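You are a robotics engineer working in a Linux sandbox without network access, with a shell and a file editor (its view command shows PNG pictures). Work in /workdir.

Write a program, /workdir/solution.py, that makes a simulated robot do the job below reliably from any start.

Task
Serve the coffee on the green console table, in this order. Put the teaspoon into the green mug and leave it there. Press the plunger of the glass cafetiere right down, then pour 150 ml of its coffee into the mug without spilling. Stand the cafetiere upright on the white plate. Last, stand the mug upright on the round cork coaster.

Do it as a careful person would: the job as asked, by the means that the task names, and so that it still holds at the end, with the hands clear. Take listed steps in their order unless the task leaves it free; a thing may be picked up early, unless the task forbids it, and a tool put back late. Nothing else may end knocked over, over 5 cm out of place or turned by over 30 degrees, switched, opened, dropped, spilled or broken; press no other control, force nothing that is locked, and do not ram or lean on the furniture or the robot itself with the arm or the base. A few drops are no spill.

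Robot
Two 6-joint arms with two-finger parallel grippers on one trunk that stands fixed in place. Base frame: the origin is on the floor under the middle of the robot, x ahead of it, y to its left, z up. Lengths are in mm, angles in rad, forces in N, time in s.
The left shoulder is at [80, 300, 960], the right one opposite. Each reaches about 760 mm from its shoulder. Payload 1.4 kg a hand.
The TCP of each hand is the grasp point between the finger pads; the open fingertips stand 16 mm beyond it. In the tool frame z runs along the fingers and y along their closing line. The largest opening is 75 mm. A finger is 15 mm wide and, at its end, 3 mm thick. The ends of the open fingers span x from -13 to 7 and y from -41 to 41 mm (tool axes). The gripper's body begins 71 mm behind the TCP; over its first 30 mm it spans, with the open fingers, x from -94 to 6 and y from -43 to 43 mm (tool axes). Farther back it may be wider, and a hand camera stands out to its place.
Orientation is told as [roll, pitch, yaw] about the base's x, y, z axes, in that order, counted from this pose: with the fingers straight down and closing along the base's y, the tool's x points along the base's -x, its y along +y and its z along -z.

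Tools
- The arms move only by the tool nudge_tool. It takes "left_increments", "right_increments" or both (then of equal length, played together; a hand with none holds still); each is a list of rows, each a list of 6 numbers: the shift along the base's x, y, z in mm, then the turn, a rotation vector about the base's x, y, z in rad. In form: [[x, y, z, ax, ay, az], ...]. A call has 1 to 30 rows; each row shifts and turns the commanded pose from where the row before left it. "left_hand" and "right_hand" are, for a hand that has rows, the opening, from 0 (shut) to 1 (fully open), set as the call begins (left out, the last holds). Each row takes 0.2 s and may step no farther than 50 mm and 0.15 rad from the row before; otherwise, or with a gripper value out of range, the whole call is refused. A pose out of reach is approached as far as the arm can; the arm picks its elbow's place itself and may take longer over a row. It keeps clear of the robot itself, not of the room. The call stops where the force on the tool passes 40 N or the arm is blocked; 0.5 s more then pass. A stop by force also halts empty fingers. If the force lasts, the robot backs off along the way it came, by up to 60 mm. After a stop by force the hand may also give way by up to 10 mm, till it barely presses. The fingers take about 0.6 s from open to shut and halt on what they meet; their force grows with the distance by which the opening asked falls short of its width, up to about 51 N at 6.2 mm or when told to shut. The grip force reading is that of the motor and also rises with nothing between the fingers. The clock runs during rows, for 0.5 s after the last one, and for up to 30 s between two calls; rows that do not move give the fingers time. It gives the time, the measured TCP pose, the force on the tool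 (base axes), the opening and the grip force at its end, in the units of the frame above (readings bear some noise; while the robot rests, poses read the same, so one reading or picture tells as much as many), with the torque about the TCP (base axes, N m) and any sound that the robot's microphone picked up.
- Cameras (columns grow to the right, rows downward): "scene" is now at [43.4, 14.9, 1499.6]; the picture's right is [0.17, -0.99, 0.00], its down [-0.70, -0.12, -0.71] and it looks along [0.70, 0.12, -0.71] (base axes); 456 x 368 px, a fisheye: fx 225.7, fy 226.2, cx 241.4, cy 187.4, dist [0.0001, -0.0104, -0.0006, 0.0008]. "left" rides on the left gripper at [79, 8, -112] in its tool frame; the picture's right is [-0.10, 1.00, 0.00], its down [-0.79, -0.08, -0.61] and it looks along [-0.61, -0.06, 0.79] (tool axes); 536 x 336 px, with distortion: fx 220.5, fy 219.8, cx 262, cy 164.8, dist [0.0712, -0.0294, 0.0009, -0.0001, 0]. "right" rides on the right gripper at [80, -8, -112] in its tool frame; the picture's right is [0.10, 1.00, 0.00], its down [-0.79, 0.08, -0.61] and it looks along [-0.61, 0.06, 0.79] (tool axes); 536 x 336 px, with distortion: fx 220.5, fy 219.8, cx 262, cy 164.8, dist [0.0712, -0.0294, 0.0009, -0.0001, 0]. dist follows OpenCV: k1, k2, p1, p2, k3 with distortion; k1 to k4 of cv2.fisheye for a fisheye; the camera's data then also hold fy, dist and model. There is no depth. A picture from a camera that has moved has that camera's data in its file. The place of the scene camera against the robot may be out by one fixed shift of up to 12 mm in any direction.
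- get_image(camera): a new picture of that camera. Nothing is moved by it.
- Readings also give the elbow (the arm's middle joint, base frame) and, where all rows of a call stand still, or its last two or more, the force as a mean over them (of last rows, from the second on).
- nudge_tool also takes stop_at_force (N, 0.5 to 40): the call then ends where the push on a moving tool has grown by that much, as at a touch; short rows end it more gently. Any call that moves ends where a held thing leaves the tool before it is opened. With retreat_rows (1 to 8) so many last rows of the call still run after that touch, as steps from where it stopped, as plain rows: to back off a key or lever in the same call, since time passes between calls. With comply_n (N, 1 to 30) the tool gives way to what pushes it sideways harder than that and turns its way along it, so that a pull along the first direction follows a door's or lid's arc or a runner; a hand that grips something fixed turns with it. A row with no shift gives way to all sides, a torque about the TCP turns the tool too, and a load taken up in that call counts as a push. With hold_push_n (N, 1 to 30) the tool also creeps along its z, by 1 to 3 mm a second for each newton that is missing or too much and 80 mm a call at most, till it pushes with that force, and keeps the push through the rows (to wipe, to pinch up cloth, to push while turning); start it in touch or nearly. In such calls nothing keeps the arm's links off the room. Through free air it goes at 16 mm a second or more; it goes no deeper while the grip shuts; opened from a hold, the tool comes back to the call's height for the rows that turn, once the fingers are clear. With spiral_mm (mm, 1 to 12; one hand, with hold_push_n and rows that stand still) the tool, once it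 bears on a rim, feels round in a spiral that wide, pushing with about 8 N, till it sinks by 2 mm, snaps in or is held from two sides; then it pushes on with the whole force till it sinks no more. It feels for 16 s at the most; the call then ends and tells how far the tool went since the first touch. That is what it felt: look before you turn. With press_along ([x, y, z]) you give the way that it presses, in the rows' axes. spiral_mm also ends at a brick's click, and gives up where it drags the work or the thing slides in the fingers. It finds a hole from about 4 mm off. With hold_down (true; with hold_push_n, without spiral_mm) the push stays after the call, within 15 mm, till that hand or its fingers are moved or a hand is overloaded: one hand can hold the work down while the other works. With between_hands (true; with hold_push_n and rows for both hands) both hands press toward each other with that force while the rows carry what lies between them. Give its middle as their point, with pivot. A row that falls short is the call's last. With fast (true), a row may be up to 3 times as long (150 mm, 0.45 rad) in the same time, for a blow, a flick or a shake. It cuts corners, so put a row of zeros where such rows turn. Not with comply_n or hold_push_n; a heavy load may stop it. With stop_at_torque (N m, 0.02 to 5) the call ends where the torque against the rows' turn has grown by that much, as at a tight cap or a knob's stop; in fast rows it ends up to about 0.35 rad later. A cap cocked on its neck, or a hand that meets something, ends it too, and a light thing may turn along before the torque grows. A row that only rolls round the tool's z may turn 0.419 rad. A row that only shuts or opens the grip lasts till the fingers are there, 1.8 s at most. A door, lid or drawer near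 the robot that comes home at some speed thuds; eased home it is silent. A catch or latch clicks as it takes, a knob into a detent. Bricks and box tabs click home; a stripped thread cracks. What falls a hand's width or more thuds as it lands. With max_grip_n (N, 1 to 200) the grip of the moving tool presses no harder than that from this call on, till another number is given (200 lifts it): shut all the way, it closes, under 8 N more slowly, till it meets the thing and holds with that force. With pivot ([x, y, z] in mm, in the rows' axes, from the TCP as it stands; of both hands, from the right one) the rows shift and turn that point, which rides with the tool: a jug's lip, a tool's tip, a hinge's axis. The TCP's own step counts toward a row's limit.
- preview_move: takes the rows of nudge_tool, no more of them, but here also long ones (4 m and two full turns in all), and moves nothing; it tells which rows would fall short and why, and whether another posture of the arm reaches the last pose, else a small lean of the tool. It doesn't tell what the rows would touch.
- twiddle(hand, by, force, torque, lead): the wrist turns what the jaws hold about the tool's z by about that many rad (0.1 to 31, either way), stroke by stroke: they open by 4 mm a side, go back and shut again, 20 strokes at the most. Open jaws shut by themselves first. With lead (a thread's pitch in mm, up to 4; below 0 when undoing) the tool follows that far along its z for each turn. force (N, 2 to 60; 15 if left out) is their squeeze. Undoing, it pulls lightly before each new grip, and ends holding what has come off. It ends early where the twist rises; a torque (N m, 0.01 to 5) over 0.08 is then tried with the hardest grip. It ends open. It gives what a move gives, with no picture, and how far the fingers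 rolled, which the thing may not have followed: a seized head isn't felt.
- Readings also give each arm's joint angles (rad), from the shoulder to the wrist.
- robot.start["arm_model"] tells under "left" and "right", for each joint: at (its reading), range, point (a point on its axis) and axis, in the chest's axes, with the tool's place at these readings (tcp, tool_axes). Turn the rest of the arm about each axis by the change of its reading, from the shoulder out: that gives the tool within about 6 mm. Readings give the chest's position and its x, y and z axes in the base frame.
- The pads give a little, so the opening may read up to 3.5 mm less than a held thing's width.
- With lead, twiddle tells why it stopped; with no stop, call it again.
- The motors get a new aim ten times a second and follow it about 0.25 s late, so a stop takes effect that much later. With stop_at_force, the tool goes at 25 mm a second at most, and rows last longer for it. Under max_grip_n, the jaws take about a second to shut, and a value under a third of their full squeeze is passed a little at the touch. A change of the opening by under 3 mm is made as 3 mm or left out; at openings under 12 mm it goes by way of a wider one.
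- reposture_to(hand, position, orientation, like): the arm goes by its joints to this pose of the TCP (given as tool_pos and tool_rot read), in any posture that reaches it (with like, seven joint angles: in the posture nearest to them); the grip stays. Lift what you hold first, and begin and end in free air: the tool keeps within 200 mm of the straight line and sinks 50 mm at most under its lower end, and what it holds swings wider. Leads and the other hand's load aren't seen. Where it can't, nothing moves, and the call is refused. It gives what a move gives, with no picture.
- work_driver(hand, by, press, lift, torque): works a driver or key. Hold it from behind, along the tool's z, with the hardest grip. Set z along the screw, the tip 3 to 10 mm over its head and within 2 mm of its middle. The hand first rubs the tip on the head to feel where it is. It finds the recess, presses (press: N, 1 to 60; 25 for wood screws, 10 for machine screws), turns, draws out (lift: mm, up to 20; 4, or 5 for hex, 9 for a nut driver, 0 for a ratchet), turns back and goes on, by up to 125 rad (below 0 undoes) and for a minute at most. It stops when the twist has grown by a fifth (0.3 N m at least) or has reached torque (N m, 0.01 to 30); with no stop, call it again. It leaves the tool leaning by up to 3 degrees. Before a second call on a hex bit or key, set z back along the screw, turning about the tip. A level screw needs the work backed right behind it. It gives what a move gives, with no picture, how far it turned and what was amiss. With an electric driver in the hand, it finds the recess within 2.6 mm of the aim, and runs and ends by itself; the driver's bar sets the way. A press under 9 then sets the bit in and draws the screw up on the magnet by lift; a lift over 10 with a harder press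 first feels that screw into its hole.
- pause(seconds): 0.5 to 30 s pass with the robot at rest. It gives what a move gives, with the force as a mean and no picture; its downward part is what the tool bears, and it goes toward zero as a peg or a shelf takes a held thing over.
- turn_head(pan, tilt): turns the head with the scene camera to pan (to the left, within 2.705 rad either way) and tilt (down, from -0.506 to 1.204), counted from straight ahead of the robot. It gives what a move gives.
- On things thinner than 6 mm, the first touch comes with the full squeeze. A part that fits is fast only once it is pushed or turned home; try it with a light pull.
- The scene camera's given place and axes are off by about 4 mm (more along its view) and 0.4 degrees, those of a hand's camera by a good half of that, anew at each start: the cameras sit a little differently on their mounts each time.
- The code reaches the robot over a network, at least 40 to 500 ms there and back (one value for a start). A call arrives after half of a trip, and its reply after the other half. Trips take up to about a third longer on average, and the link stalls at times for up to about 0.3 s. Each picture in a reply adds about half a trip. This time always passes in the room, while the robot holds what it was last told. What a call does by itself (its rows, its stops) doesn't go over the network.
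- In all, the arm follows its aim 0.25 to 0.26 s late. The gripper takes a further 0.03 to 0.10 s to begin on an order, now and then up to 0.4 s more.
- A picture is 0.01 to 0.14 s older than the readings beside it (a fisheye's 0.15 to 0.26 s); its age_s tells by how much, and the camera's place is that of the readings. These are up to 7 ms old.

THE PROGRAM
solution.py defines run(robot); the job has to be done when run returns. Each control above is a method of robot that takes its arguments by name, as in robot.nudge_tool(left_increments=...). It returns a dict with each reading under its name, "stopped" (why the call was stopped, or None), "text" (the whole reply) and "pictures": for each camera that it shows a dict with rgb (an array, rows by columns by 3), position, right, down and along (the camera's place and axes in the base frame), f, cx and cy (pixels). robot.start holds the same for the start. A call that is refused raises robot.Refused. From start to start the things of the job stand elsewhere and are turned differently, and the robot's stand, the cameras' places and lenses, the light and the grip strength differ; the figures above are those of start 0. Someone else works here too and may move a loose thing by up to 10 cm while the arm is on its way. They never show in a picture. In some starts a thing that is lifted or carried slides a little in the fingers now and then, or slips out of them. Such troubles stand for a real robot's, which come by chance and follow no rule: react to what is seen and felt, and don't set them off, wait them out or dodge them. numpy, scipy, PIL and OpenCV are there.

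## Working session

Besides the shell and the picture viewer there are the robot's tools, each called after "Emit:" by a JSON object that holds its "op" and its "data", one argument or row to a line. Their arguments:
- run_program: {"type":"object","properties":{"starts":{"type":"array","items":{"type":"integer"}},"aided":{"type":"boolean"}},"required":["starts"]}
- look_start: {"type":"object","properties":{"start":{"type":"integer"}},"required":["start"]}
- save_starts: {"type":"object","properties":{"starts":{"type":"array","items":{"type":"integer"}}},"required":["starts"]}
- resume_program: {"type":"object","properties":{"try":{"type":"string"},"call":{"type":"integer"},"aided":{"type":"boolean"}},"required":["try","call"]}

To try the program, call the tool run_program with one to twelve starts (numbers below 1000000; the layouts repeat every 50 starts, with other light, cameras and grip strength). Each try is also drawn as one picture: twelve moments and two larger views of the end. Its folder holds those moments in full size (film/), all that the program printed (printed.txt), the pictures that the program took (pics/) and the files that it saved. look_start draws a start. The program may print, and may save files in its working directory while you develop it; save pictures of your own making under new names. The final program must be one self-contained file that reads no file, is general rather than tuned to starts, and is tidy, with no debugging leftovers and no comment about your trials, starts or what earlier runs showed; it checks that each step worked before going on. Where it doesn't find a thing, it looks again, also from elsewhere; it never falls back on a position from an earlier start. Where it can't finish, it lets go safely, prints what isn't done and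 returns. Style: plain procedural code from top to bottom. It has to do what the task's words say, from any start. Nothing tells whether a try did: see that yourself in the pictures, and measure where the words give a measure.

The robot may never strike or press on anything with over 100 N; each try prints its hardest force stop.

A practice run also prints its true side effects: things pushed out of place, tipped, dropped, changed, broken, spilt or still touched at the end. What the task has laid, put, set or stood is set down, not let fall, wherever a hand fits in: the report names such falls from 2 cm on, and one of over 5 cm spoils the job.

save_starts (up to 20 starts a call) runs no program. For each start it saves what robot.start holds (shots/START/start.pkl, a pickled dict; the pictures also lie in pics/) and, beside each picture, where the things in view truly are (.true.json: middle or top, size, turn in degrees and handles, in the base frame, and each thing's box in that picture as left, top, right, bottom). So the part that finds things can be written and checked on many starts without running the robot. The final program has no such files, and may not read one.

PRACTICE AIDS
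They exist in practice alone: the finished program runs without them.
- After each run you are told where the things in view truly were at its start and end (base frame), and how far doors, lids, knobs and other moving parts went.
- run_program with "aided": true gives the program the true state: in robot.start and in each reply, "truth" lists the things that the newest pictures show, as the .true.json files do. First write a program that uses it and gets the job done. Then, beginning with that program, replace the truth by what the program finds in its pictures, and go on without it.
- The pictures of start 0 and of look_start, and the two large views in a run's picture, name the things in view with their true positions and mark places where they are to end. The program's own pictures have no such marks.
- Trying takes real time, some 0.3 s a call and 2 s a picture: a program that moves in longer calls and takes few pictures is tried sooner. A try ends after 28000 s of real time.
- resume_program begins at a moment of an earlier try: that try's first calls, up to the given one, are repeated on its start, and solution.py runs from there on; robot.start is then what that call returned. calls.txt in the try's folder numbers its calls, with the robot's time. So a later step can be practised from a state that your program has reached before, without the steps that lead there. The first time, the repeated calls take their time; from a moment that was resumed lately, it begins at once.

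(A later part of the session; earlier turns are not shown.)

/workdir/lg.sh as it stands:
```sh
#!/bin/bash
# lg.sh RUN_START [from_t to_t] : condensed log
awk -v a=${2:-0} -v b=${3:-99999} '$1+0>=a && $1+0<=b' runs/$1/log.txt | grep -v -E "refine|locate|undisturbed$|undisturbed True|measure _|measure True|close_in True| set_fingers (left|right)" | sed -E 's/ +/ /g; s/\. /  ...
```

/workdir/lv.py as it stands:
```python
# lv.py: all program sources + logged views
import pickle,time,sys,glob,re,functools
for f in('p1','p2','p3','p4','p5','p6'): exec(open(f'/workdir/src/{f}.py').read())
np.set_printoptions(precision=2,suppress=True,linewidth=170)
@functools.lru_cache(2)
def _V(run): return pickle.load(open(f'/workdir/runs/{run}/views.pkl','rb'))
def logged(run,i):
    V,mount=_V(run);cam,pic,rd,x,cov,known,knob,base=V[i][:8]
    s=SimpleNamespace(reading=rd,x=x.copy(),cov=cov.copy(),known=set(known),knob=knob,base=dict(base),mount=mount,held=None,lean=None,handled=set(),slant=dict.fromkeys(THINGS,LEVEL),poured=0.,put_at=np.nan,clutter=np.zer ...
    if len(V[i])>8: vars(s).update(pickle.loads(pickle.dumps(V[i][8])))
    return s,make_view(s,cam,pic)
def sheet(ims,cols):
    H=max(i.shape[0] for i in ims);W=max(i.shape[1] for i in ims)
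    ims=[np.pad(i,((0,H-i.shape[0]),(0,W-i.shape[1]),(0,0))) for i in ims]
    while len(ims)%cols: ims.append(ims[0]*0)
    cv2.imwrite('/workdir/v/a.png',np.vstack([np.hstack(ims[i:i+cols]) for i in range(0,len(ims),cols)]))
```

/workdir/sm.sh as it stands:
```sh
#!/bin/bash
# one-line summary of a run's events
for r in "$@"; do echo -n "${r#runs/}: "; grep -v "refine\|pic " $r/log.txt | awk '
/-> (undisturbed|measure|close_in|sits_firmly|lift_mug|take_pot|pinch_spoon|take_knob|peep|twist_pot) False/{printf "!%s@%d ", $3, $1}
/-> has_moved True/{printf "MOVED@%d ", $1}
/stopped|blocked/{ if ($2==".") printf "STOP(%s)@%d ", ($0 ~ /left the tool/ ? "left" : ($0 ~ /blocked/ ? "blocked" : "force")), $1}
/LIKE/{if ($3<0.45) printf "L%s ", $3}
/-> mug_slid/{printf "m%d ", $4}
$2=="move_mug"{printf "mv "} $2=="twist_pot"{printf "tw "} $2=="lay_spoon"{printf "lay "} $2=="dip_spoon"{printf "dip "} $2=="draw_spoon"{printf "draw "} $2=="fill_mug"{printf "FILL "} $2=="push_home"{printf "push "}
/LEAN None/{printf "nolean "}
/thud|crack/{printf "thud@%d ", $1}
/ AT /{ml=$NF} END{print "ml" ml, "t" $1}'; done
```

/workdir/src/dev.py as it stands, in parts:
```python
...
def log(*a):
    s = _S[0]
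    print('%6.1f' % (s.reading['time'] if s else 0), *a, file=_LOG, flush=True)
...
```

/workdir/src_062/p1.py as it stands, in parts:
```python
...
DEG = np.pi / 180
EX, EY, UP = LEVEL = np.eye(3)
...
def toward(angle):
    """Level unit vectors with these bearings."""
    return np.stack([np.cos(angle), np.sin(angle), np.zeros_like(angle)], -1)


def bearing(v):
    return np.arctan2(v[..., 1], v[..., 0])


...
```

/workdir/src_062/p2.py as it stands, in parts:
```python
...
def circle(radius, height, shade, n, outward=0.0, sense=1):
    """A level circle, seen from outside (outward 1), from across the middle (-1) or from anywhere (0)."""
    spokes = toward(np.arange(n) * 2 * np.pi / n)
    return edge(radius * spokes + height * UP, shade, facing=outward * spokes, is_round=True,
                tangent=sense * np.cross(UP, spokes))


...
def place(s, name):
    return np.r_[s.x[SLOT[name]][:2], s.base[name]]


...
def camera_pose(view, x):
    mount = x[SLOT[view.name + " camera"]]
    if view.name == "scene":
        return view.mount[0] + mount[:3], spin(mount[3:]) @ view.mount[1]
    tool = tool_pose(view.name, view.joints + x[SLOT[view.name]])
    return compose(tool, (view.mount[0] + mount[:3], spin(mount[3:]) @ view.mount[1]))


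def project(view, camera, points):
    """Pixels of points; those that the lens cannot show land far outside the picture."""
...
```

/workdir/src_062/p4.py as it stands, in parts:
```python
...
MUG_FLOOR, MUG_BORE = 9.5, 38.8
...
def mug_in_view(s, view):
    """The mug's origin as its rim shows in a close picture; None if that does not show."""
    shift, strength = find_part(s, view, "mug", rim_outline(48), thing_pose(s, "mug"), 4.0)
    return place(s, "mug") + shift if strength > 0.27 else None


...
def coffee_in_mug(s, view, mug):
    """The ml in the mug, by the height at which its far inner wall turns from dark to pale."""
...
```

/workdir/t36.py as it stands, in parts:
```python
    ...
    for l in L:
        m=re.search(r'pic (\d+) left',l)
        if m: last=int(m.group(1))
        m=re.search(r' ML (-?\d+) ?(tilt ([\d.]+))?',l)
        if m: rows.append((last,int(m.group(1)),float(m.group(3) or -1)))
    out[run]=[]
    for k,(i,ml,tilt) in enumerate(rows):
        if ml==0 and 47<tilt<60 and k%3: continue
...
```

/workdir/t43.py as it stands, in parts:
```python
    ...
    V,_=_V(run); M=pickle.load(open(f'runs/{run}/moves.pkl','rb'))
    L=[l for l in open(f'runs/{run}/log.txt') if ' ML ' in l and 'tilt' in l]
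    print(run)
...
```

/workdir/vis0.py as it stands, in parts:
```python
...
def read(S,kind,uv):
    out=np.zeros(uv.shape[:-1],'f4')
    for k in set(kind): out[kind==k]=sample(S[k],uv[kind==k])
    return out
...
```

Emit:
{"op": "run_program", "data": {
  "starts": [186,188,189,190,191,192,193,194]
}}

```text
start 186: the program ran to its end; ended at 407 s after 278 calls; force stops 0; side effects: green mug tipped; spilled 154 ml or g; green mug is still touched; teaspoon is still touched; something was spilt; picture: runs/063_start186/film.png
truly, at the start (base frame, mm): teaspoon middle [409.0, 81.0, 919.0], turned 84.0 degrees; green mug middle [539.0, 129.0, 962.0], turned -97.0 degrees; cafetiere plunger middle [546.0, -68.0, 1115.0], slid to 0.2 (shut 0.0, open 118.0); cafetiere middle [538.0, -42.0, 996.0], turned 107.0 degrees; side plate middle [492.0, -326.0, 922.0], turned 15.0 degrees; coaster middle [559.0, 371.0, 915.0], turned -130.0 degrees; left console drawer middle [547.0, 176.0, 808.0], slid to 0.0 (shut 0.0, open 270.0); right console drawer middle [547.0, -457.0, 808.0], slid to 0.0 (shut 0.0, open 270.0); middle console drawer middle [547.0, -140.0, 808.0], slid to 0.0 (shut 0.0, open 270.0); cafetiere lid middle [546.0, -68.0, 1094.0], turned 107.0 degrees; colander middle [590.0, 195.0, 604.0], turned -145.0 degrees; mixing bowl middle [590.0, 195.0, 578.0], turned -180.0 degrees; blender dial middle [641.0, -568.0, 986.0], turned to 0.0 degrees (shut 0.0, open 90.0)
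truly, at the end (base frame, mm): teaspoon middle [469.0, 317.0, 1147.0], turned 21.0 degrees; green mug middle [524.0, 304.0, 1161.0], turned -39.0 degrees; cafetiere plunger middle [489.0, -325.0, 1004.0], slid to 118.0 (shut 0.0, open 118.0); cafetiere middle [507.0, -346.0, 1002.0], turned -47.0 degrees; side plate middle [492.0, -326.0, 922.0], turned 15.0 degrees; coaster middle [559.0, 371.0, 915.0], turned -130.0 degrees; cafetiere lid middle [489.0, -325.0, 1100.0], turned -46.0 degrees; left console drawer middle [547.0, 176.0, 808.0], slid to 0.0 (shut 0.0, open 270.0); right console drawer middle [547.0, -457.0, 808.0], slid to 0.0 (shut 0.0, open 270.0); blender dial middle [641.0, -568.0, 986.0], turned to 0.0 degrees (shut 0.0, open 90.0); egg middle [735.0, -3.0, 968.0], turned 180.0 degrees; grey cookbook middle [730.0, -440.0, 1054.0], turned -180.0 degrees; black cookbook middle [732.0, -400.0, 1058.0], turned -180.0 degrees; red cookbook middle [734.0, -360.0, 1051.0], turned -180.0 degrees; egg rack middle [762.0, 25.0, 933.0], turned -180.0 degrees; white cookbook middle [737.0, -326.0, 1041.0], turned -180.0 degrees
truly, parts that move: cafetiere plunger slides from 0 (shut) to 118 (open) mm: 0.2 at the start, 0.2 to 118 on the way, 118 at the end; left console drawer slides from 0 (shut) to 270 (open) mm: 0 at the start, 0 to 0 on the way, 0 at the end; right console drawer slides from 0 (shut) to 270 (open) mm: 0 at the start, 0 to 0 on the way, 0 at the end; middle console drawer slides from 0 (shut) to 270 (open) mm: 0 at the start, 0 to 0 on the way, 0 at the end; blender dial turns from 0 (shut) to 90 (open) degrees: 0 at the start, 0 to 0 on the way, 0 at the end; blender rotor turns from 0 (shut) to 360 (open) degrees: -0 at the start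, -0 to -0 on the way, -0 at the end
read 152

start 188: the program ran to its end; ended at 385 s after 261 calls; force stops 0; side effects: green mug tipped; spilled 154 ml or g; green mug is still touched; teaspoon is still touched; something was spilt; picture: runs/063_start188/film.png
truly, at the start (base frame, mm): teaspoon middle [465.0, 92.0, 919.0], turned -85.0 degrees; green mug middle [580.0, 110.0, 962.0], turned -74.0 degrees; cafetiere plunger middle [605.0, -30.0, 1115.0], slid to 0.2 (shut 0.0, open 118.0); cafetiere middle [633.0, -32.0, 996.0], turned -4.0 degrees; side plate middle [534.0, -335.0, 922.0], turned -108.0 degrees; coaster middle [631.0, 319.0, 915.0], turned -171.0 degrees; left console drawer middle [597.0, 176.0, 808.0], slid to 0.0 (shut 0.0, open 270.0); middle console drawer middle [597.0, -140.0, 808.0], slid to 0.0 (shut 0.0, open 270.0); right console drawer middle [597.0, -457.0, 808.0], slid to 0.0 (shut 0.0, open 270.0)
truly, at the end (base frame, mm): teaspoon middle [439.0, 303.0, 1170.0], turned 39.0 degrees; green mug middle [489.0, 310.0, 1203.0], turned -24.0 degrees; cafetiere plunger middle [540.0, -335.0, 1004.0], slid to 118.0 (shut 0.0, open 118.0); cafetiere middle [559.0, -355.0, 1002.0], turned -46.0 degrees; side plate middle [534.0, -335.0, 922.0], turned -108.0 degrees; coaster middle [631.0, 319.0, 915.0], turned -171.0 degrees; cafetiere lid middle [540.0, -335.0, 1100.0], turned -47.0 degrees; left console drawer middle [597.0, 176.0, 808.0], slid to 0.0 (shut 0.0, open 270.0); right console drawer middle [597.0, -457.0, 808.0], slid to 0.0 (shut 0.0, open 270.0); blender dial middle [691.0, -568.0, 986.0], turned to 0.0 degrees (shut 0.0, open 90.0)
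truly, parts that move: cafetiere plunger slides from 0 (shut) to 118 (open) mm: 0.2 at the start, 0.2 to 118 on the way, 118 at the end; left console drawer slides from 0 (shut) to 270 (open) mm: 0 at the start, 0 to 0 on the way, 0 at the end; middle console drawer slides from 0 (shut) to 270 (open) mm: 0 at the start, 0 to 0 on the way, 0 at the end; right console drawer slides from 0 (shut) to 270 (open) mm: 0 at the start, 0 to 0 on the way, 0 at the end; blender dial turns from 0 (shut) to 90 (open) degrees: 0 at the start, 0 to 0 on the way, 0 at the end; blender rotor turns from 0 (shut) to 360 (open) degrees: -0 at the start, -0 to -0 on the way, -0 at the end
read 154

start 189: the program ran to its end; ended at 473 s after 284 calls; force stops 0; side effects: green mug tipped; spilled 155 ml or g; green mug is still touched; teaspoon is still touched; something was spilt; picture: runs/063_start189/film.png
truly, at the start (base frame, mm): teaspoon middle [423.0, 153.0, 919.0], turned 86.0 degrees; green mug middle [612.0, 109.0, 962.0], turned 2.0 degrees; cafetiere plunger middle [534.0, -47.0, 1115.0], slid to 0.2 (shut 0.0, open 118.0); cafetiere middle [558.0, -34.0, 996.0], turned 28.0 degrees; side plate middle [480.0, -312.0, 922.0], turned 162.0 degrees; coaster middle [554.0, 355.0, 915.0], turned 6.0 degrees; right console drawer middle [547.0, -457.0, 808.0], slid to 0.0 (shut 0.0, open 270.0); left console drawer middle [547.0, 176.0, 808.0], slid to 0.0 (shut 0.0, open 270.0); middle console drawer middle [547.0, -140.0, 808.0], slid to 0.0 (shut 0.0, open 270.0); blender dial middle [641.0, -568.0, 986.0], turned to 0.0 degrees (shut 0.0, open 90.0); colander middle [590.0, 195.0, 604.0], turned -145.0 degrees; mixing bowl middle [590.0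, 195.0, 578.0], turned -180.0 degrees
truly, at the end (base frame, mm): green mug middle [484.0, 303.0, 1225.0], turned 60.0 degrees; cafetiere plunger middle [484.0, -311.0, 1004.0], slid to 118.0 (shut 0.0, open 118.0); cafetiere middle [506.0, -328.0, 1002.0], turned -37.0 degrees; side plate middle [480.0, -312.0, 922.0], turned 162.0 degrees; coaster middle [553.0, 355.0, 915.0], turned 6.0 degrees; cafetiere lid middle [484.0, -311.0, 1100.0], turned -38.0 degrees; right console drawer middle [547.0, -457.0, 808.0], slid to 0.0 (shut 0.0, open 270.0); left console drawer middle [547.0, 176.0, 808.0], slid to 0.0 (shut 0.0, open 270.0); blender dial middle [641.0, -568.0, 986.0], turned to 0.0 degrees (shut 0.0, open 90.0); grey cookbook middle [730.0, -440.0, 1054.0], turned -180.0 degrees; black cookbook middle [732.0, -400.0, 1058.0], turned -180.0 degrees; red cookbook middle [734.0, -360.0, 1051.0], turned -180.0 degrees; white cookbook middle [737.0, -326.0, 1041.0], turned -180.0 degrees; cream cookbook middle [738.0, -299.0, 1039.0], turned -180.0 degrees
truly, parts that move: cafetiere plunger slides from 0 (shut) to 118 (open) mm: 0.2 at the start, 0.2 to 118 on the way, 118 at the end; right console drawer slides from 0 (shut) to 270 (open) mm: 0 at the start, 0 to 0 on the way, 0 at the end; left console drawer slides from 0 (shut) to 270 (open) mm: 0 at the start, 0 to 0 on the way, 0 at the end; middle console drawer slides from 0 (shut) to 270 (open) mm: 0 at the start, 0 to 0 on the way, 0 at the end; blender dial turns from 0 (shut) to 90 (open) degrees: 0 at the start, 0 to 0 on the way, 0 at the end; blender rotor turns from 0 (shut) to 360 (open) degrees: -0 at the start, -0 to -0 on the way, -0 at the end
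read 154

start 190: the program ran to its end; ended at 548 s after 295 calls; force stops 0; side effects: green mug tipped; spilled 152 ml or g; green mug is still touched; teaspoon is still touched; something was spilt; picture: runs/063_start190/film.png
truly, at the start (base frame, mm): teaspoon middle [456.0, 200.0, 919.0], turned -96.0 degrees; green mug middle [570.0, 220.0, 962.0], turned 0.0 degrees; cafetiere plunger middle [620.0, 98.0, 1115.0], slid to 0.2 (shut 0.0, open 118.0); cafetiere middle [598.0, 81.0, 996.0], turned -141.0 degrees; side plate middle [510.0, -150.0, 922.0], turned -180.0 degrees; coaster middle [627.0, 350.0, 915.0], turned -16.0 degrees; coaster middle [528.0, -357.0, 790.0], turned -180.0 degrees; left console drawer middle [547.0, 276.0, 808.0], slid to 0.0 (shut 0.0, open 270.0); right console drawer middle [547.0, -357.0, 808.0], slid to 0.0 (shut 0.0, open 270.0); fork middle [598.0, 277.0, 798.0], turned -180.0 degrees; middle console drawer middle [547.0, -40.0, 808.0], slid to 0.0 (shut 0.0, open 270.0); blender dial middle [641.0, -468.0, 986.0], turned to 0.0 degrees (shut 0.0, open 90.0); colander middle [590.0, 295.0, 604.0], turned -145.0 degrees; mixing bowl middle [590.0, 295.0, 578.0], turned -180.0 degrees; cafetiere lid middle [620.0, 98.0, 1094.0], turned -141.0 degrees; black saucepan middle [632.0, -327.0, 564.0], turned -20.0 degrees
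truly, at the end (base frame, mm): teaspoon middle [483.0, 314.0, 1181.0], turned 81.0 degrees; green mug middle [501.0, 310.0, 1219.0], turned -41.0 degrees; cafetiere plunger middle [499.0, -161.0, 1004.0], slid to 118.0 (shut 0.0, open 118.0); cafetiere middle [523.0, -176.0, 1002.0], turned -33.0 degrees; side plate middle [498.0, -158.0, 922.0], turned 169.0 degrees; coaster middle [627.0, 350.0, 915.0], turned -16.0 degrees; cafetiere lid middle [499.0, -161.0, 1100.0], turned -32.0 degrees; blender dial middle [641.0, -468.0, 986.0], turned to 0.0 degrees (shut 0.0, open 90.0); left console drawer middle [547.0, 276.0, 808.0], slid to 0.0 (shut 0.0, open 270.0); egg middle [735.0, 97.0, 968.0], turned 180.0 degrees; right console drawer middle [547.0, -357.0, 808.0], slid to 0.0 (shut 0.0, open 270.0); egg rack middle [762.0, 125.0, 933.0], turned -180.0 degrees; blender jug middle [710.0, -474.0, 1195.0], turned -168.0 degrees; grey cookbook middle [730.0, -340.0, 1054.0], turned -180.0 degrees; egg middle [735.0, 42.0, 968.0], turned 180.0 degrees; blender rotor middle [738.0, -468.0, 1099.0], turned to -0.0 degrees (shut 0.0, open 360.0)
truly, parts that move: cafetiere plunger slides from 0 (shut) to 118 (open) mm: 0.2 at the start, 0.2 to 118 on the way, 118 at the end; left console drawer slides from 0 (shut) to 270 (open) mm: 0 at the start, 0 to 0 on the way, 0 at the end; right console drawer slides from 0 (shut) to 270 (open) mm: 0 at the start, 0 to 0 on the way, 0 at the end; middle console drawer slides from 0 (shut) to 270 (open) mm: 0 at the start, 0 to 0 on the way, 0 at the end; blender dial turns from 0 (shut) to 90 (open) degrees: 0 at the start, 0 to 0 on the way, 0 at the end; blender rotor turns from 0 (shut) to 360 (open) degrees: -0 at the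 start, -0 to -0 on the way, -0 at the end
read 152

start 191: the program ran to its end; ended at 539 s after 314 calls; force stops 0; side effects: green mug tipped; spilled 153 ml or g; green mug is still touched; teaspoon is still touched; something was spilt; picture: runs/063_start191/film.png
truly, at the start (base frame, mm): teaspoon middle [460.0, 43.0, 919.0], turned -10.0 degrees; green mug middle [633.0, 134.0, 962.0], turned 83.0 degrees; cafetiere plunger middle [612.0, -86.0, 1115.0], slid to 0.2 (shut 0.0, open 118.0); cafetiere middle [609.0, -58.0, 996.0], turned 97.0 degrees; side plate middle [490.0, -283.0, 922.0], turned 6.0 degrees; coaster middle [494.0, 322.0, 915.0], turned 145.0 degrees; left console drawer middle [547.0, 176.0, 808.0], slid to 0.0 (shut 0.0, open 270.0); right console drawer middle [547.0, -457.0, 808.0], slid to 0.0 (shut 0.0, open 270.0); middle console drawer middle [547.0, -140.0, 808.0], slid to 0.0 (shut 0.0, open 270.0); colander middle [590.0, 195.0, 604.0], turned -145.0 degrees; cafetiere lid middle [612.0, -86.0, 1094.0], turned 97.0 degrees; mixing bowl middle [590.0, 195.0, 578.0], turned -180.0 degrees; blender dial middle [641.0, -568.0, 986.0], turned to 0.0 degrees (shut 0.0, open 90.0)
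truly, at the end (base frame, mm): teaspoon middle [442.0, 306.0, 1167.0], turned 1.0 degrees; green mug middle [481.0, 295.0, 1231.0], turned -108.0 degrees; cafetiere plunger middle [492.0, -285.0, 1004.0], slid to 118.0 (shut 0.0, open 118.0); cafetiere middle [514.0, -301.0, 1002.0], turned -37.0 degrees; side plate middle [490.0, -283.0, 922.0], turned 6.0 degrees; coaster middle [494.0, 322.0, 915.0], turned 145.0 degrees; cafetiere lid middle [492.0, -285.0, 1100.0], turned -36.0 degrees; left console drawer middle [547.0, 176.0, 808.0], slid to 0.0 (shut 0.0, open 270.0); right console drawer middle [547.0, -457.0, 808.0], slid to 0.0 (shut 0.0, open 270.0); blender dial middle [641.0, -568.0, 986.0], turned to 0.0 degrees (shut 0.0, open 90.0); grey cookbook middle [730.0, -440.0, 1054.0], turned -180.0 degrees; black cookbook middle [732.0, -400.0, 1058.0], turned -180.0 degrees; red cookbook middle [734.0, -360.0, 1051.0], turned -180.0 degrees; white cookbook middle [737.0, -326.0, 1041.0], turned -180.0 degrees
truly, parts that move: cafetiere plunger slides from 0 (shut) to 118 (open) mm: 0.2 at the start, 0.2 to 118 on the way, 118 at the end; left console drawer slides from 0 (shut) to 270 (open) mm: 0 at the start, 0 to 0 on the way, 0 at the end; right console drawer slides from 0 (shut) to 270 (open) mm: 0 at the start, 0 to 0 on the way, 0 at the end; middle console drawer slides from 0 (shut) to 270 (open) mm: 0 at the start, 0 to 0 on the way, 0 at the end; blender dial turns from 0 (shut) to 90 (open) degrees: 0 at the start, 0 to 0 on the way, 0 at the end; blender rotor turns from 0 (shut) to 360 (open) degrees: -0 at the start, -0 to -0 on the way, -0 at the end
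read 151

start 192: the program ran to its end; ended at 459 s after 295 calls; force stops 0; side effects: green mug tipped; spilled 155 ml or g; green mug is still touched; teaspoon is still touched; something was spilt; picture: runs/063_start192/film.png
truly, at the start (base frame, mm): teaspoon middle [431.0, 143.0, 919.0], turned -98.0 degrees; green mug middle [612.0, 90.0, 962.0], turned -120.0 degrees; cafetiere plunger middle [558.0, -107.0, 1115.0], slid to 0.2 (shut 0.0, open 118.0); cafetiere middle [531.0, -100.0, 996.0], turned 164.0 degrees; side plate middle [468.0, -285.0, 922.0], turned -86.0 degrees; coaster middle [585.0, 346.0, 915.0], turned 21.0 degrees; left console drawer middle [547.0, 176.0, 808.0], slid to 0.0 (shut 0.0, open 270.0); coaster middle [528.0, -457.0, 790.0], turned -180.0 degrees; right console drawer middle [547.0, -457.0, 808.0], slid to 0.0 (shut 0.0, open 270.0); blender dial middle [641.0, -568.0, 986.0], turned to 0.0 degrees (shut 0.0, open 90.0)
truly, at the end (base frame, mm): green mug middle [476.0, 281.0, 1230.0], turned -156.0 degrees; cafetiere plunger middle [467.0, -287.0, 1004.0], slid to 118.0 (shut 0.0, open 118.0); cafetiere middle [489.0, -304.0, 1002.0], turned -39.0 degrees; side plate middle [468.0, -285.0, 922.0], turned -86.0 degrees; coaster middle [585.0, 346.0, 915.0], turned 21.0 degrees; cafetiere lid middle [467.0, -287.0, 1100.0], turned -38.0 degrees; right console drawer middle [547.0, -457.0, 808.0], slid to 0.0 (shut 0.0, open 270.0); blender dial middle [641.0, -568.0, 986.0], turned to 0.0 degrees (shut 0.0, open 90.0); left console drawer middle [547.0, 176.0, 808.0], slid to 0.0 (shut 0.0, open 270.0); grey cookbook middle [730.0, -440.0, 1054.0], turned -180.0 degrees; black cookbook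 middle [732.0, -400.0, 1058.0], turned -180.0 degrees; red cookbook middle [734.0, -360.0, 1051.0], turned -180.0 degrees; white cookbook middle [737.0, -326.0, 1041.0], turned -180.0 degrees; cream cookbook middle [738.0, -299.0, 1039.0], turned -180.0 degrees
truly, parts that move: cafetiere plunger slides from 0 (shut) to 118 (open) mm: 0.2 at the start, 0.2 to 118 on the way, 118 at the end; left console drawer slides from 0 (shut) to 270 (open) mm: 0 at the start, 0 to 0 on the way, 0 at the end; right console drawer slides from 0 (shut) to 270 (open) mm: 0 at the start, 0 to 0 on the way, 0 at the end; blender dial turns from 0 (shut) to 90 (open) degrees: 0 at the start, 0 to 0 on the way, 0 at the end; middle console drawer slides from 0 (shut) to 270 (open) mm: 0 at the start, 0 to 0 on the way, 0 at the end; blender rotor turns from 0 (shut) to 360 (open) degrees: -0 at the start, -0 to -0 on the way, -0 at the end
read 148

start 193: the program ran to its end; ended at 456 s after 286 calls; force stops 0; side effects: green mug tipped; spilled 153 ml or g; green mug is still touched; teaspoon is still touched; something was spilt; picture: runs/063_start193/film.png
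truly, at the start (base frame, mm): teaspoon middle [599.0, 56.0, 919.0], turned 13.0 degrees; green mug middle [539.0, 183.0, 962.0], turned 81.0 degrees; cafetiere plunger middle [531.0, -96.0, 1115.0], slid to 0.2 (shut 0.0, open 118.0); cafetiere middle [512.0, -116.0, 996.0], turned -134.0 degrees; side plate middle [528.0, -365.0, 922.0], turned -92.0 degrees; coaster middle [706.0, 266.0, 915.0], turned 167.0 degrees; middle console drawer middle [597.0, -190.0, 808.0], slid to 0.0 (shut 0.0, open 270.0); left console drawer middle [597.0, 126.0, 808.0], slid to 0.0 (shut 0.0, open 270.0); right console drawer middle [597.0, -507.0, 808.0], slid to 0.0 (shut 0.0, open 270.0); cafetiere lid middle [531.0, -96.0, 1094.0], turned -134.0 degrees
truly, at the end (base frame, mm): teaspoon middle [457.0, 293.0, 1176.0], turned 53.0 degrees; green mug middle [479.0, 315.0, 1237.0], turned -117.0 degrees; cafetiere plunger middle [525.0, -372.0, 1004.0], slid to 118.0 (shut 0.0, open 118.0); cafetiere middle [545.0, -391.0, 1002.0], turned -43.0 degrees; side plate middle [528.0, -365.0, 922.0], turned -92.0 degrees; coaster middle [706.0, 266.0, 915.0], turned 167.0 degrees; cafetiere lid middle [525.0, -372.0, 1100.0], turned -43.0 degrees; left console drawer middle [597.0, 126.0, 808.0], slid to 0.0 (shut 0.0, open 270.0); right console drawer middle [597.0, -507.0, 808.0], slid to 0.0 (shut 0.0, open 270.0); blender dial middle [691.0, -618.0, 986.0], turned to 0.0 degrees (shut 0.0, open 90.0)
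truly, parts that move: cafetiere plunger slides from 0 (shut) to 118 (open) mm: 0.2 at the start, 0.2 to 118 on the way, 118 at the end; middle console drawer slides from 0 (shut) to 270 (open) mm: 0 at the start, 0 to 0 on the way, 0 at the end; left console drawer slides from 0 (shut) to 270 (open) mm: 0 at the start, 0 to 0 on the way, 0 at the end; right console drawer slides from 0 (shut) to 270 (open) mm: 0 at the start, 0 to 0 on the way, 0 at the end; blender dial turns from 0 (shut) to 90 (open) degrees: 0 at the start, 0 to 0 on the way, 0 at the end; blender rotor turns from 0 (shut) to 360 (open) degrees: -0 at the start, -0 to -0 on the way, -0 at the end
read 155

start 194: the program ran to its end; ended at 445 s after 297 calls; force stops 0; side effects: green mug tipped; spilled 161 ml or g; green mug is still touched; teaspoon is still touched; something was spilt; picture: runs/063_start194/film.png
truly, at the start (base frame, mm): teaspoon middle [542.0, 177.0, 919.0], turned 17.0 degrees; green mug middle [685.0, 141.0, 962.0], turned -87.0 degrees; cafetiere plunger middle [570.0, 0.0, 1115.0], slid to 0.2 (shut 0.0, open 118.0); cafetiere middle [570.0, -28.0, 996.0], turned -90.0 degrees; side plate middle [531.0, -302.0, 922.0], turned -75.0 degrees; coaster middle [533.0, 299.0, 915.0], turned 56.0 degrees; left console drawer middle [597.0, 226.0, 808.0], slid to 0.0 (shut 0.0, open 270.0); right console drawer middle [597.0, -407.0, 808.0], slid to 0.0 (shut 0.0, open 270.0); fork middle [648.0, 227.0, 798.0], turned -180.0 degrees; middle console drawer middle [597.0, -90.0, 808.0], slid to 0.0 (shut 0.0, open 270.0); colander middle [640.0, 245.0, 604.0], turned -145.0 degrees; cafetiere lid middle [570.0, 0.0, 1094.0], turned -90.0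 degrees
truly, at the end (base frame, mm): teaspoon middle [460.0, 306.0, 1173.0], turned 10.0 degrees; green mug middle [507.0, 298.0, 1207.0], turned -36.0 degrees; cafetiere plunger middle [535.0, -303.0, 1004.0], slid to 118.0 (shut 0.0, open 118.0); cafetiere middle [558.0, -318.0, 1002.0], turned -33.0 degrees; side plate middle [531.0, -302.0, 922.0], turned -75.0 degrees; coaster middle [533.0, 299.0, 915.0], turned 56.0 degrees; cafetiere lid middle [535.0, -303.0, 1100.0], turned -33.0 degrees; left console drawer middle [597.0, 226.0, 808.0], slid to 0.0 (shut 0.0, open 270.0); right console drawer middle [597.0, -407.0, 808.0], slid to 0.0 (shut 0.0, open 270.0); blender dial middle [691.0, -518.0, 986.0], turned to 0.0 degrees (shut 0.0, open 90.0)
truly, parts that move: cafetiere plunger slides from 0 (shut) to 118 (open) mm: 0.2 at the start, 0.2 to 118 on the way, 118 at the end; left console drawer slides from 0 (shut) to 270 (open) mm: 0 at the start, 0 to 0 on the way, 0 at the end; right console drawer slides from 0 (shut) to 270 (open) mm: 0 at the start, 0 to 0 on the way, 0 at the end; middle console drawer slides from 0 (shut) to 270 (open) mm: 0 at the start, 0 to 0 on the way, 0 at the end; blender dial turns from 0 (shut) to 90 (open) degrees: 0 at the start, 0 to 0 on the way, 0 at the end; blender rotor turns from 0 (shut) to 360 (open) degrees: -0 at the start, -0 to -0 on the way, -0 at the end
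read 147
```

```bash
cd /workdir; ./sm.sh runs/063*; for r in 186 188 189 190 191 192 193 194; do echo -n "$r: "; grep -E " ML " runs/063_start$r/log.txt | awk '$3>60{printf "%s@%s ", $3,$5}'; echo; done; grep -n "def coffee_in_mug" -B12 -A40 src/p4.py; cat t52.py
```

```text
063_start186: dip push mv m-2 tw tw FILL m-2 m-2 STOP(blocked)@391 ml152 t391.1
063_start188: dip push mv m1 tw FILL m-2 m-2 ml154 t369.2
063_start189: dip push STOP(blocked)@98 mv m-2 tw tw FILL m-5 m-5 ml154 t456.4
063_start190: dip push mv m0 tw L0.35 FILL STOP(blocked)@363 m-3 m-4 ml152 t530.2
063_start191: lay dip STOP(left)@89 nolean nolean dip push STOP(blocked)@172 mv m-2 tw tw FILL m-6 m-6 ml151 t522.8
063_start192: !measure@36 !close_in@36 !pinch_spoon@36 dip push mv m-6 mv m-1 tw FILL m-2 m-1 ml148 t443.2
063_start193: mv m0 dip push mv m0 tw FILL m0 m0 ml155 t439.8
063_start194: !undisturbed@62 !close_in@62 !pinch_spoon@62 lay dip push mv m0 L0.43 FILL m0 m0 ml147 t429.6
186: 67@65.1 87@65.9 107@66.2 118@66.9 132@66.9 134@66.9 142@67.1 139@67.1 147@67.1 152@52.9 
188: 63@66.6 81@66.7 98@67.9 116@68.2 126@68.4 127@68.4 139@68.4 144@68.8 154@55.6 
189: 69@65.5 88@66.0 110@66.5 126@66.5 130@66.7 137@66.8 140@67.0 140@67.0 141@67.0 148@67.5 154@53.4 
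190: 70@65.6 94@66.0 113@66.4 124@67.1 128@67.0 132@67.1 141@67.1 142@67.1 144@67.2 152@53.6 
191: 74@65.1 95@65.3 109@65.9 127@66.9 142@67.3 151@54.1 
192: 88@66.5 108@66.4 121@66.9 123@67.0 130@67.0 132@67.0 136@67.4 139@67.4 144@67.6 148@54.5 
193: 62@65.5 95@66.0 107@66.5 120@66.4 133@66.9 132@66.9 137@67.2 140@67.1 139@67.2 150@67.2 155@53.3 
194: 76@65.3 91@66.2 104@66.8 118@67.1 122@67.0 135@67.2 131@67.5 138@67.5 136@67.5 138@67.5 150@67.7 147@54.0 
270-
271-    radii, steps = np.arange(2, 34, 1.5), 3 * toward(np.arange(4) * np.pi / 4)[:, None, None]
272-    streak = np.nan_to_num(2 * on_rings(LIGHT, radii) - on_rings(LIGHT, radii, steps) - on_rings(LIGHT, radii, -steps)).max(0)
273-    green = on_rings(GREEN, np.arange(40.0, 43.0)).mean(0)
274-    covered = np.nan_to_num(1 - green / (np.nanmedian(green) + 1e-3))
275-    if np.sort(streak.ravel())[-30:].mean() > 0.42:
276-        by_rim = np.minimum(streak[-3:].mean(0), 0.4)
277-        return leans[np.argmax(covered * np.max([np.roll(by_rim, k) * (1 - abs(k) / 12) for k in range(-7, 8)], 0))]
278-    covered *= (toward(leans) @ (camera[0] - mug) > 0) & (np.abs(wrap(leans - yaw(s, "mug") - s.put_at)) < 35 * DEG)
279-    return leans[np.argmax(covered)] if covered.max() > 0.7 else None
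280-
281-
282:def coffee_in_mug(s, view, mug):
283-    """The ml in the mug, by the height at which its far inner wall turns from dark to pale."""
284-    heights = np.arange(MUG_FLOOR - 4, 85, 0.5)
285-    spokes = toward(bearing(mug - camera_pose(view, s.x)[0]) + np.linspace(-45, 45, 31) * DEG)
286-    light = np.ma.masked_invalid(light_in_mug(s, view, mug, MUG_BORE * spokes + heights[:, None, None] * UP))
287-    rises, shade = light[12:] - light[:-12], np.ma.median(light, 1).filled(0)
288-    rise = np.ma.median(rises, 1).filled(0) * (rises.count(1) > 10)
289-    darkness = shade[-1] - shade[:-12]
290-    peak = np.argmax(rise * (darkness > 0.6))
291-    volumes = np.pi * MUG_BORE ** 2 * (heights[6:-6] - MUG_FLOOR) / 1000
292-    if rise[peak] * darkness[peak] < (0.19 if volumes[peak] < s.poured + 60 else 0.3):      # a leap needs a clearer edge
293-        return 0.0
294-    near = np.maximum(rise - 0.7 * rise[peak], 0) * (np.abs(np.arange(len(rise)) - peak) < 10)
295-    return near @ volumes / near.sum()
296-
297-
298-def peep(s, sight, other=None):
299-    """Look into the mug and note how full it is and how the spoon leans. Whether the mug shows."""
300-    pose = peeping_pose(s, sight, other)
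301-    if pose is None or travel(s, "left", pose, 0):
302-        return False
303-    view = take(s, "left")
304-    mug = mug_in_view(s, view) if measure(s, view, "mug") else None
305-    if mug is None:
306-        return False
307-    lean, s.poured, s.peeped = spoon_lean(s, view, mug), coffee_in_mug(s, view, mug), mug
308-    if lean is not None:
309-        s.lean = lean - yaw(s, "mug")
310-    return True
311-
312-
313-# ---------------------------------------------------------------- the spoon
314-
315-SPOON_GAP, DIP_DEPTH = 26.0, 112.0
316-SPOON_TIP = np.array([22.0, 0.0, 9.0])
317-
318-
319-def spoon_grip(flip, slant, cant, at_end):
320-    """A pinch on the stem, or on its very end; unflipped, the bowl is on the side of the hand's camera."""
321-    axes = spin(EX * cant) @ spin(EY * slant) @ spin(EX * np.pi) @ spin(UP * np.pi * flip)
322-    along = -101 if at_end else min(-86 + (abs(cant) + 0.4 * abs(slant)) / DEG, -64)        # the stem arches up to the bowl
exec(open('lv.py').read())
ims=[]
for a in sys.argv[1:]:
    run,i=a.split('/'); s,v=logged(run,int(i))
    cam=camera_pose(v,s.x); f=held_frame(s,'right'); K=3
    c=project(v,cam,place(s,'mug')+150*UP).astype(int); R=105
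    im=cv2.copyMakeBorder(v.picture['rgb'][...,::-1],200,200,200,200,0)[c[1]+200-R:c[1]+200+70,c[0]+200-R:c[0]+200+R]
    im=cv2.resize(im,None,fx=K,fy=K,interpolation=cv2.INTER_CUBIC)
    P=np.vstack([circle(49,178,0,36)[:,:3],circle(47,29,0,24)[:,:3],[[0,0,KNOB_DOWN]],[LIP]])
    for p in project(v,cam,f[0]+P@f[1].T): cv2.circle(im,tuple(((p-c+R+.5)*K).astype(int)),2,(0,255,255),-1)
    cv2.putText(im,a[-15:],(4,16),0,.5,(0,255,255),1); ims.append(im)
sheet(ims,2)
```

```bash
cd /workdir; W=140 ./lg.sh 063_start194 | grep -B7 -A1 -E "ML 1[345]" | grep -v "sits_firmly\|knob" | tail -42
```

```text
--
 317.3  r 4 <[521 -18 1139] h-22 p7 r-67> err [0.4 2.6 2.6] [0.7 -0.6 0] lag 41 F [-0.9,-0.7,-6.6] gap 11.8 59.3 w7.4 
 317.3 pic 103 right
 317.3 LIKE 0.95 [0 0]
 317.3 pic 104 left
 317.3 part mug [-0.1 1.2 -0.7] 0.53
 317.3 ML 131 tilt 67.5
--
 319.2  r 4 <[521 -18 1140] h-22 p7 r-67> err [0.2 2.6 2.3] [0.8 -0.6 0] lag 42 F [-1.9,-1.3,-7.1] gap 11.8 60.4 w7.4 
 319.2 pic 105 right
 319.2 LIKE 0.97 [0 0]
 319.2 pic 106 left
 319.2 part mug [-0.1 1.1 -0.6] 0.51
 319.2 ML 138 tilt 67.5
--
 321.2  r 4 <[521 -18 1140] h-22 p7 r-67> err [0.2 2.5 2] [0.9 -0.6 0] lag 41 F [-0.5,0.0,-5.8] gap 11.8 60.1 w7.3 
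 321.2 pic 107 right
 321.2 LIKE 0.97 [0 0]
 321.2 pic 108 left
 321.2 part mug [-0.1 1.1 -0.6] 0.50
 321.2 ML 136 tilt 67.5
--
 323.1  r 4 <[521 -18 1140] h-22 p7 r-68> err [0.2 2.5 1.8] [1 -0.7 0] lag 42 F [0.9,0.9,-6.9] gap 11.8 60.3 w7.4 
 323.1 pic 109 right
 323.1 LIKE 0.97 [0 0]
 323.1 pic 110 left
 323.1 part mug [0.1 1.1 -0.7] 0.51
 323.1 ML 138 tilt 67.5
--
 325.1  r 4 <[521 -18 1140] h-22 p7 r-68> err [-0.1 2.1 2.4] [0.9 -0.8 -0.2] lag 41 F [-1.1,-2.4,-7.1] gap 11.8 59.9 w7.3 
 325.1 pic 111 right
 325.1 LIKE 0.96 [0 0]
 325.1 pic 112 left
 325.1 part mug [-0.1 1.2 -0.7] 0.50
 325.1 ML 150 tilt 67.7
--
 327.1  r 4 <[520 -38 1113] h-20 p11 r-54> err [2.4 3.2 -5.8] [0.6 -0.5 -0.2] lag 54 F [5.4,6.9,-4.4] gap 11.8 60.1 w7.2 
 330.2 pic 113 right
 330.2 LIKE 0.71 [0 0]
 330.2 pic 114 left
 330.2 part mug [-0.1 1.1 -0.6] 0.50
 330.2 ML 147 tilt 54.0
```

```bash
cd /workdir; grep -n "def light_in_mug" -A12 src/p4.py; grep -n "def mug_in_view" -A12 src/p4.py; grep -n "MUG_BORE\b.*=\|MUG_FLOOR.*=" src/p4.py | head -3; cat > t64.py <<'E'
from lv import *
ims=[]
for a in sys.argv[1:]:
    run,i=a.split('/')
    L=open(f'runs/{run}/log.txt').read()
    if i=='e':
        i=re.findall(r'pic (\d+) left\n[^\n]*part mug[^\n]*\n[^\n]*ML',L)[-1]
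    s,v=logged(run,int(i)); cam=camera_pose(v,s.x); mug=mug_in_view(s,v); K=4
    s.poured=140.
    ml=coffee_in_mug(s,v,mug)
    c=project(v,cam,mug+70*UP).astype(int); R=50
    im=cv2.copyMakeBorder(v.picture['rgb'][...,::-1],200,200,200,200,0)[c[1]+200-R:c[1]+200+R,c[0]+200-R:c[0]+200+R]
    im=cv2.resize(np.uint8(255*(im/255.)**0.7),None,fx=K,fy=K,interpolation=cv2.INTER_CUBIC)
    h=MUG_FLOOR+ml*1000/np.pi/MUG_BORE**2
    sp=toward(bearing(mug-cam[0])+np.linspace(-45,45,7)*DEG)
    for P,col in ((mug+MUG_BORE*sp+h*UP,(0,255,255)),(mug+circle(40,99,0,24)[:,:3],(0,0,255))):
        for p in project(v,cam,P): cv2.circle(im,tuple(((p-c+R+.5)*K).astype(int)),1,col,-1)
    cv2.putText(im,f'{run[-3:]}/{i} {ml:.0f} {mug-place(s,"mug")}',(4,16),0,.5,(0,255,255),1); ims.append(im)
    print(a,i,ml,cam[0]-mug)
sheet(ims,4)
E
python t64.py 063_start{186,188,189,190,191,192,193,194}/e
```

```text
252:def light_in_mug(s, view, mug, points):
253-    """The brightness at points in or over the mug (from its origin); NaN where its wall hides them."""
254-    camera = camera_pose(view, s.x)
255-    eye = camera[0] - mug
256-    at_rim = points + (eye - points) * np.maximum(100 - points[..., 2:], 0) / (eye[2] - points[..., 2:])
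257-    shows = (points[..., 2] > 100) | (length(at_rim[..., :2]) < 38)
258-    return np.where(shows, sample(view, LIGHT, project(view, camera, mug + points)), np.nan)
259-
260-
261-def spoon_lean(s, view, mug):
262-    """The bearing at which the spoon's stem covers the green rim; None if it does not show.
263-
264-    It shows as a pale streak across the opening or, on the near side, by a gap in the rim where it was put.
246:def mug_in_view(s, view):
247-    """The mug's origin as its rim shows in a close picture; None if that does not show."""
248-    shift, strength = find_part(s, view, "mug", rim_outline(48), thing_pose(s, "mug"), 4.0)
249-    return place(s, "mug") + shift if strength > 0.27 else None
250-
251-
252-def light_in_mug(s, view, mug, points):
253-    """The brightness at points in or over the mug (from its origin); NaN where its wall hides them."""
254-    camera = camera_pose(view, s.x)
255-    eye = camera[0] - mug
256-    at_rim = points + (eye - points) * np.maximum(100 - points[..., 2:], 0) / (eye[2] - points[..., 2:])
257-    shows = (points[..., 2] > 100) | (length(at_rim[..., :2]) < 38)
258-    return np.where(shows, sample(view, LIGHT, project(view, camera, mug + points)), np.nan)
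228:MUG_FLOOR, MUG_BORE = 9.5, 38.8
063_start186/e 106 146.67837003247806 [-158.31   54.94  336.87]
063_start188/e 100 149.51971551526552 [-145.02   79.53  285.22]
063_start189/e 108 145.8166690181355 [-161.83   57.96  333.8 ]
063_start190/e 100 146.83344173606812 [-164.48   54.25  332.28]
063_start191/e 114 144.90743716330377 [-159.83   58.32  332.14]
063_start192/e 115 138.7230084566046 [-150.25   83.82  338.39]
063_start193/e 109 154.6578783888977 [-149.5    85.18  284.33]
063_start194/e 114 152.40114372912475 [-144.05   81.87  287.38]
```

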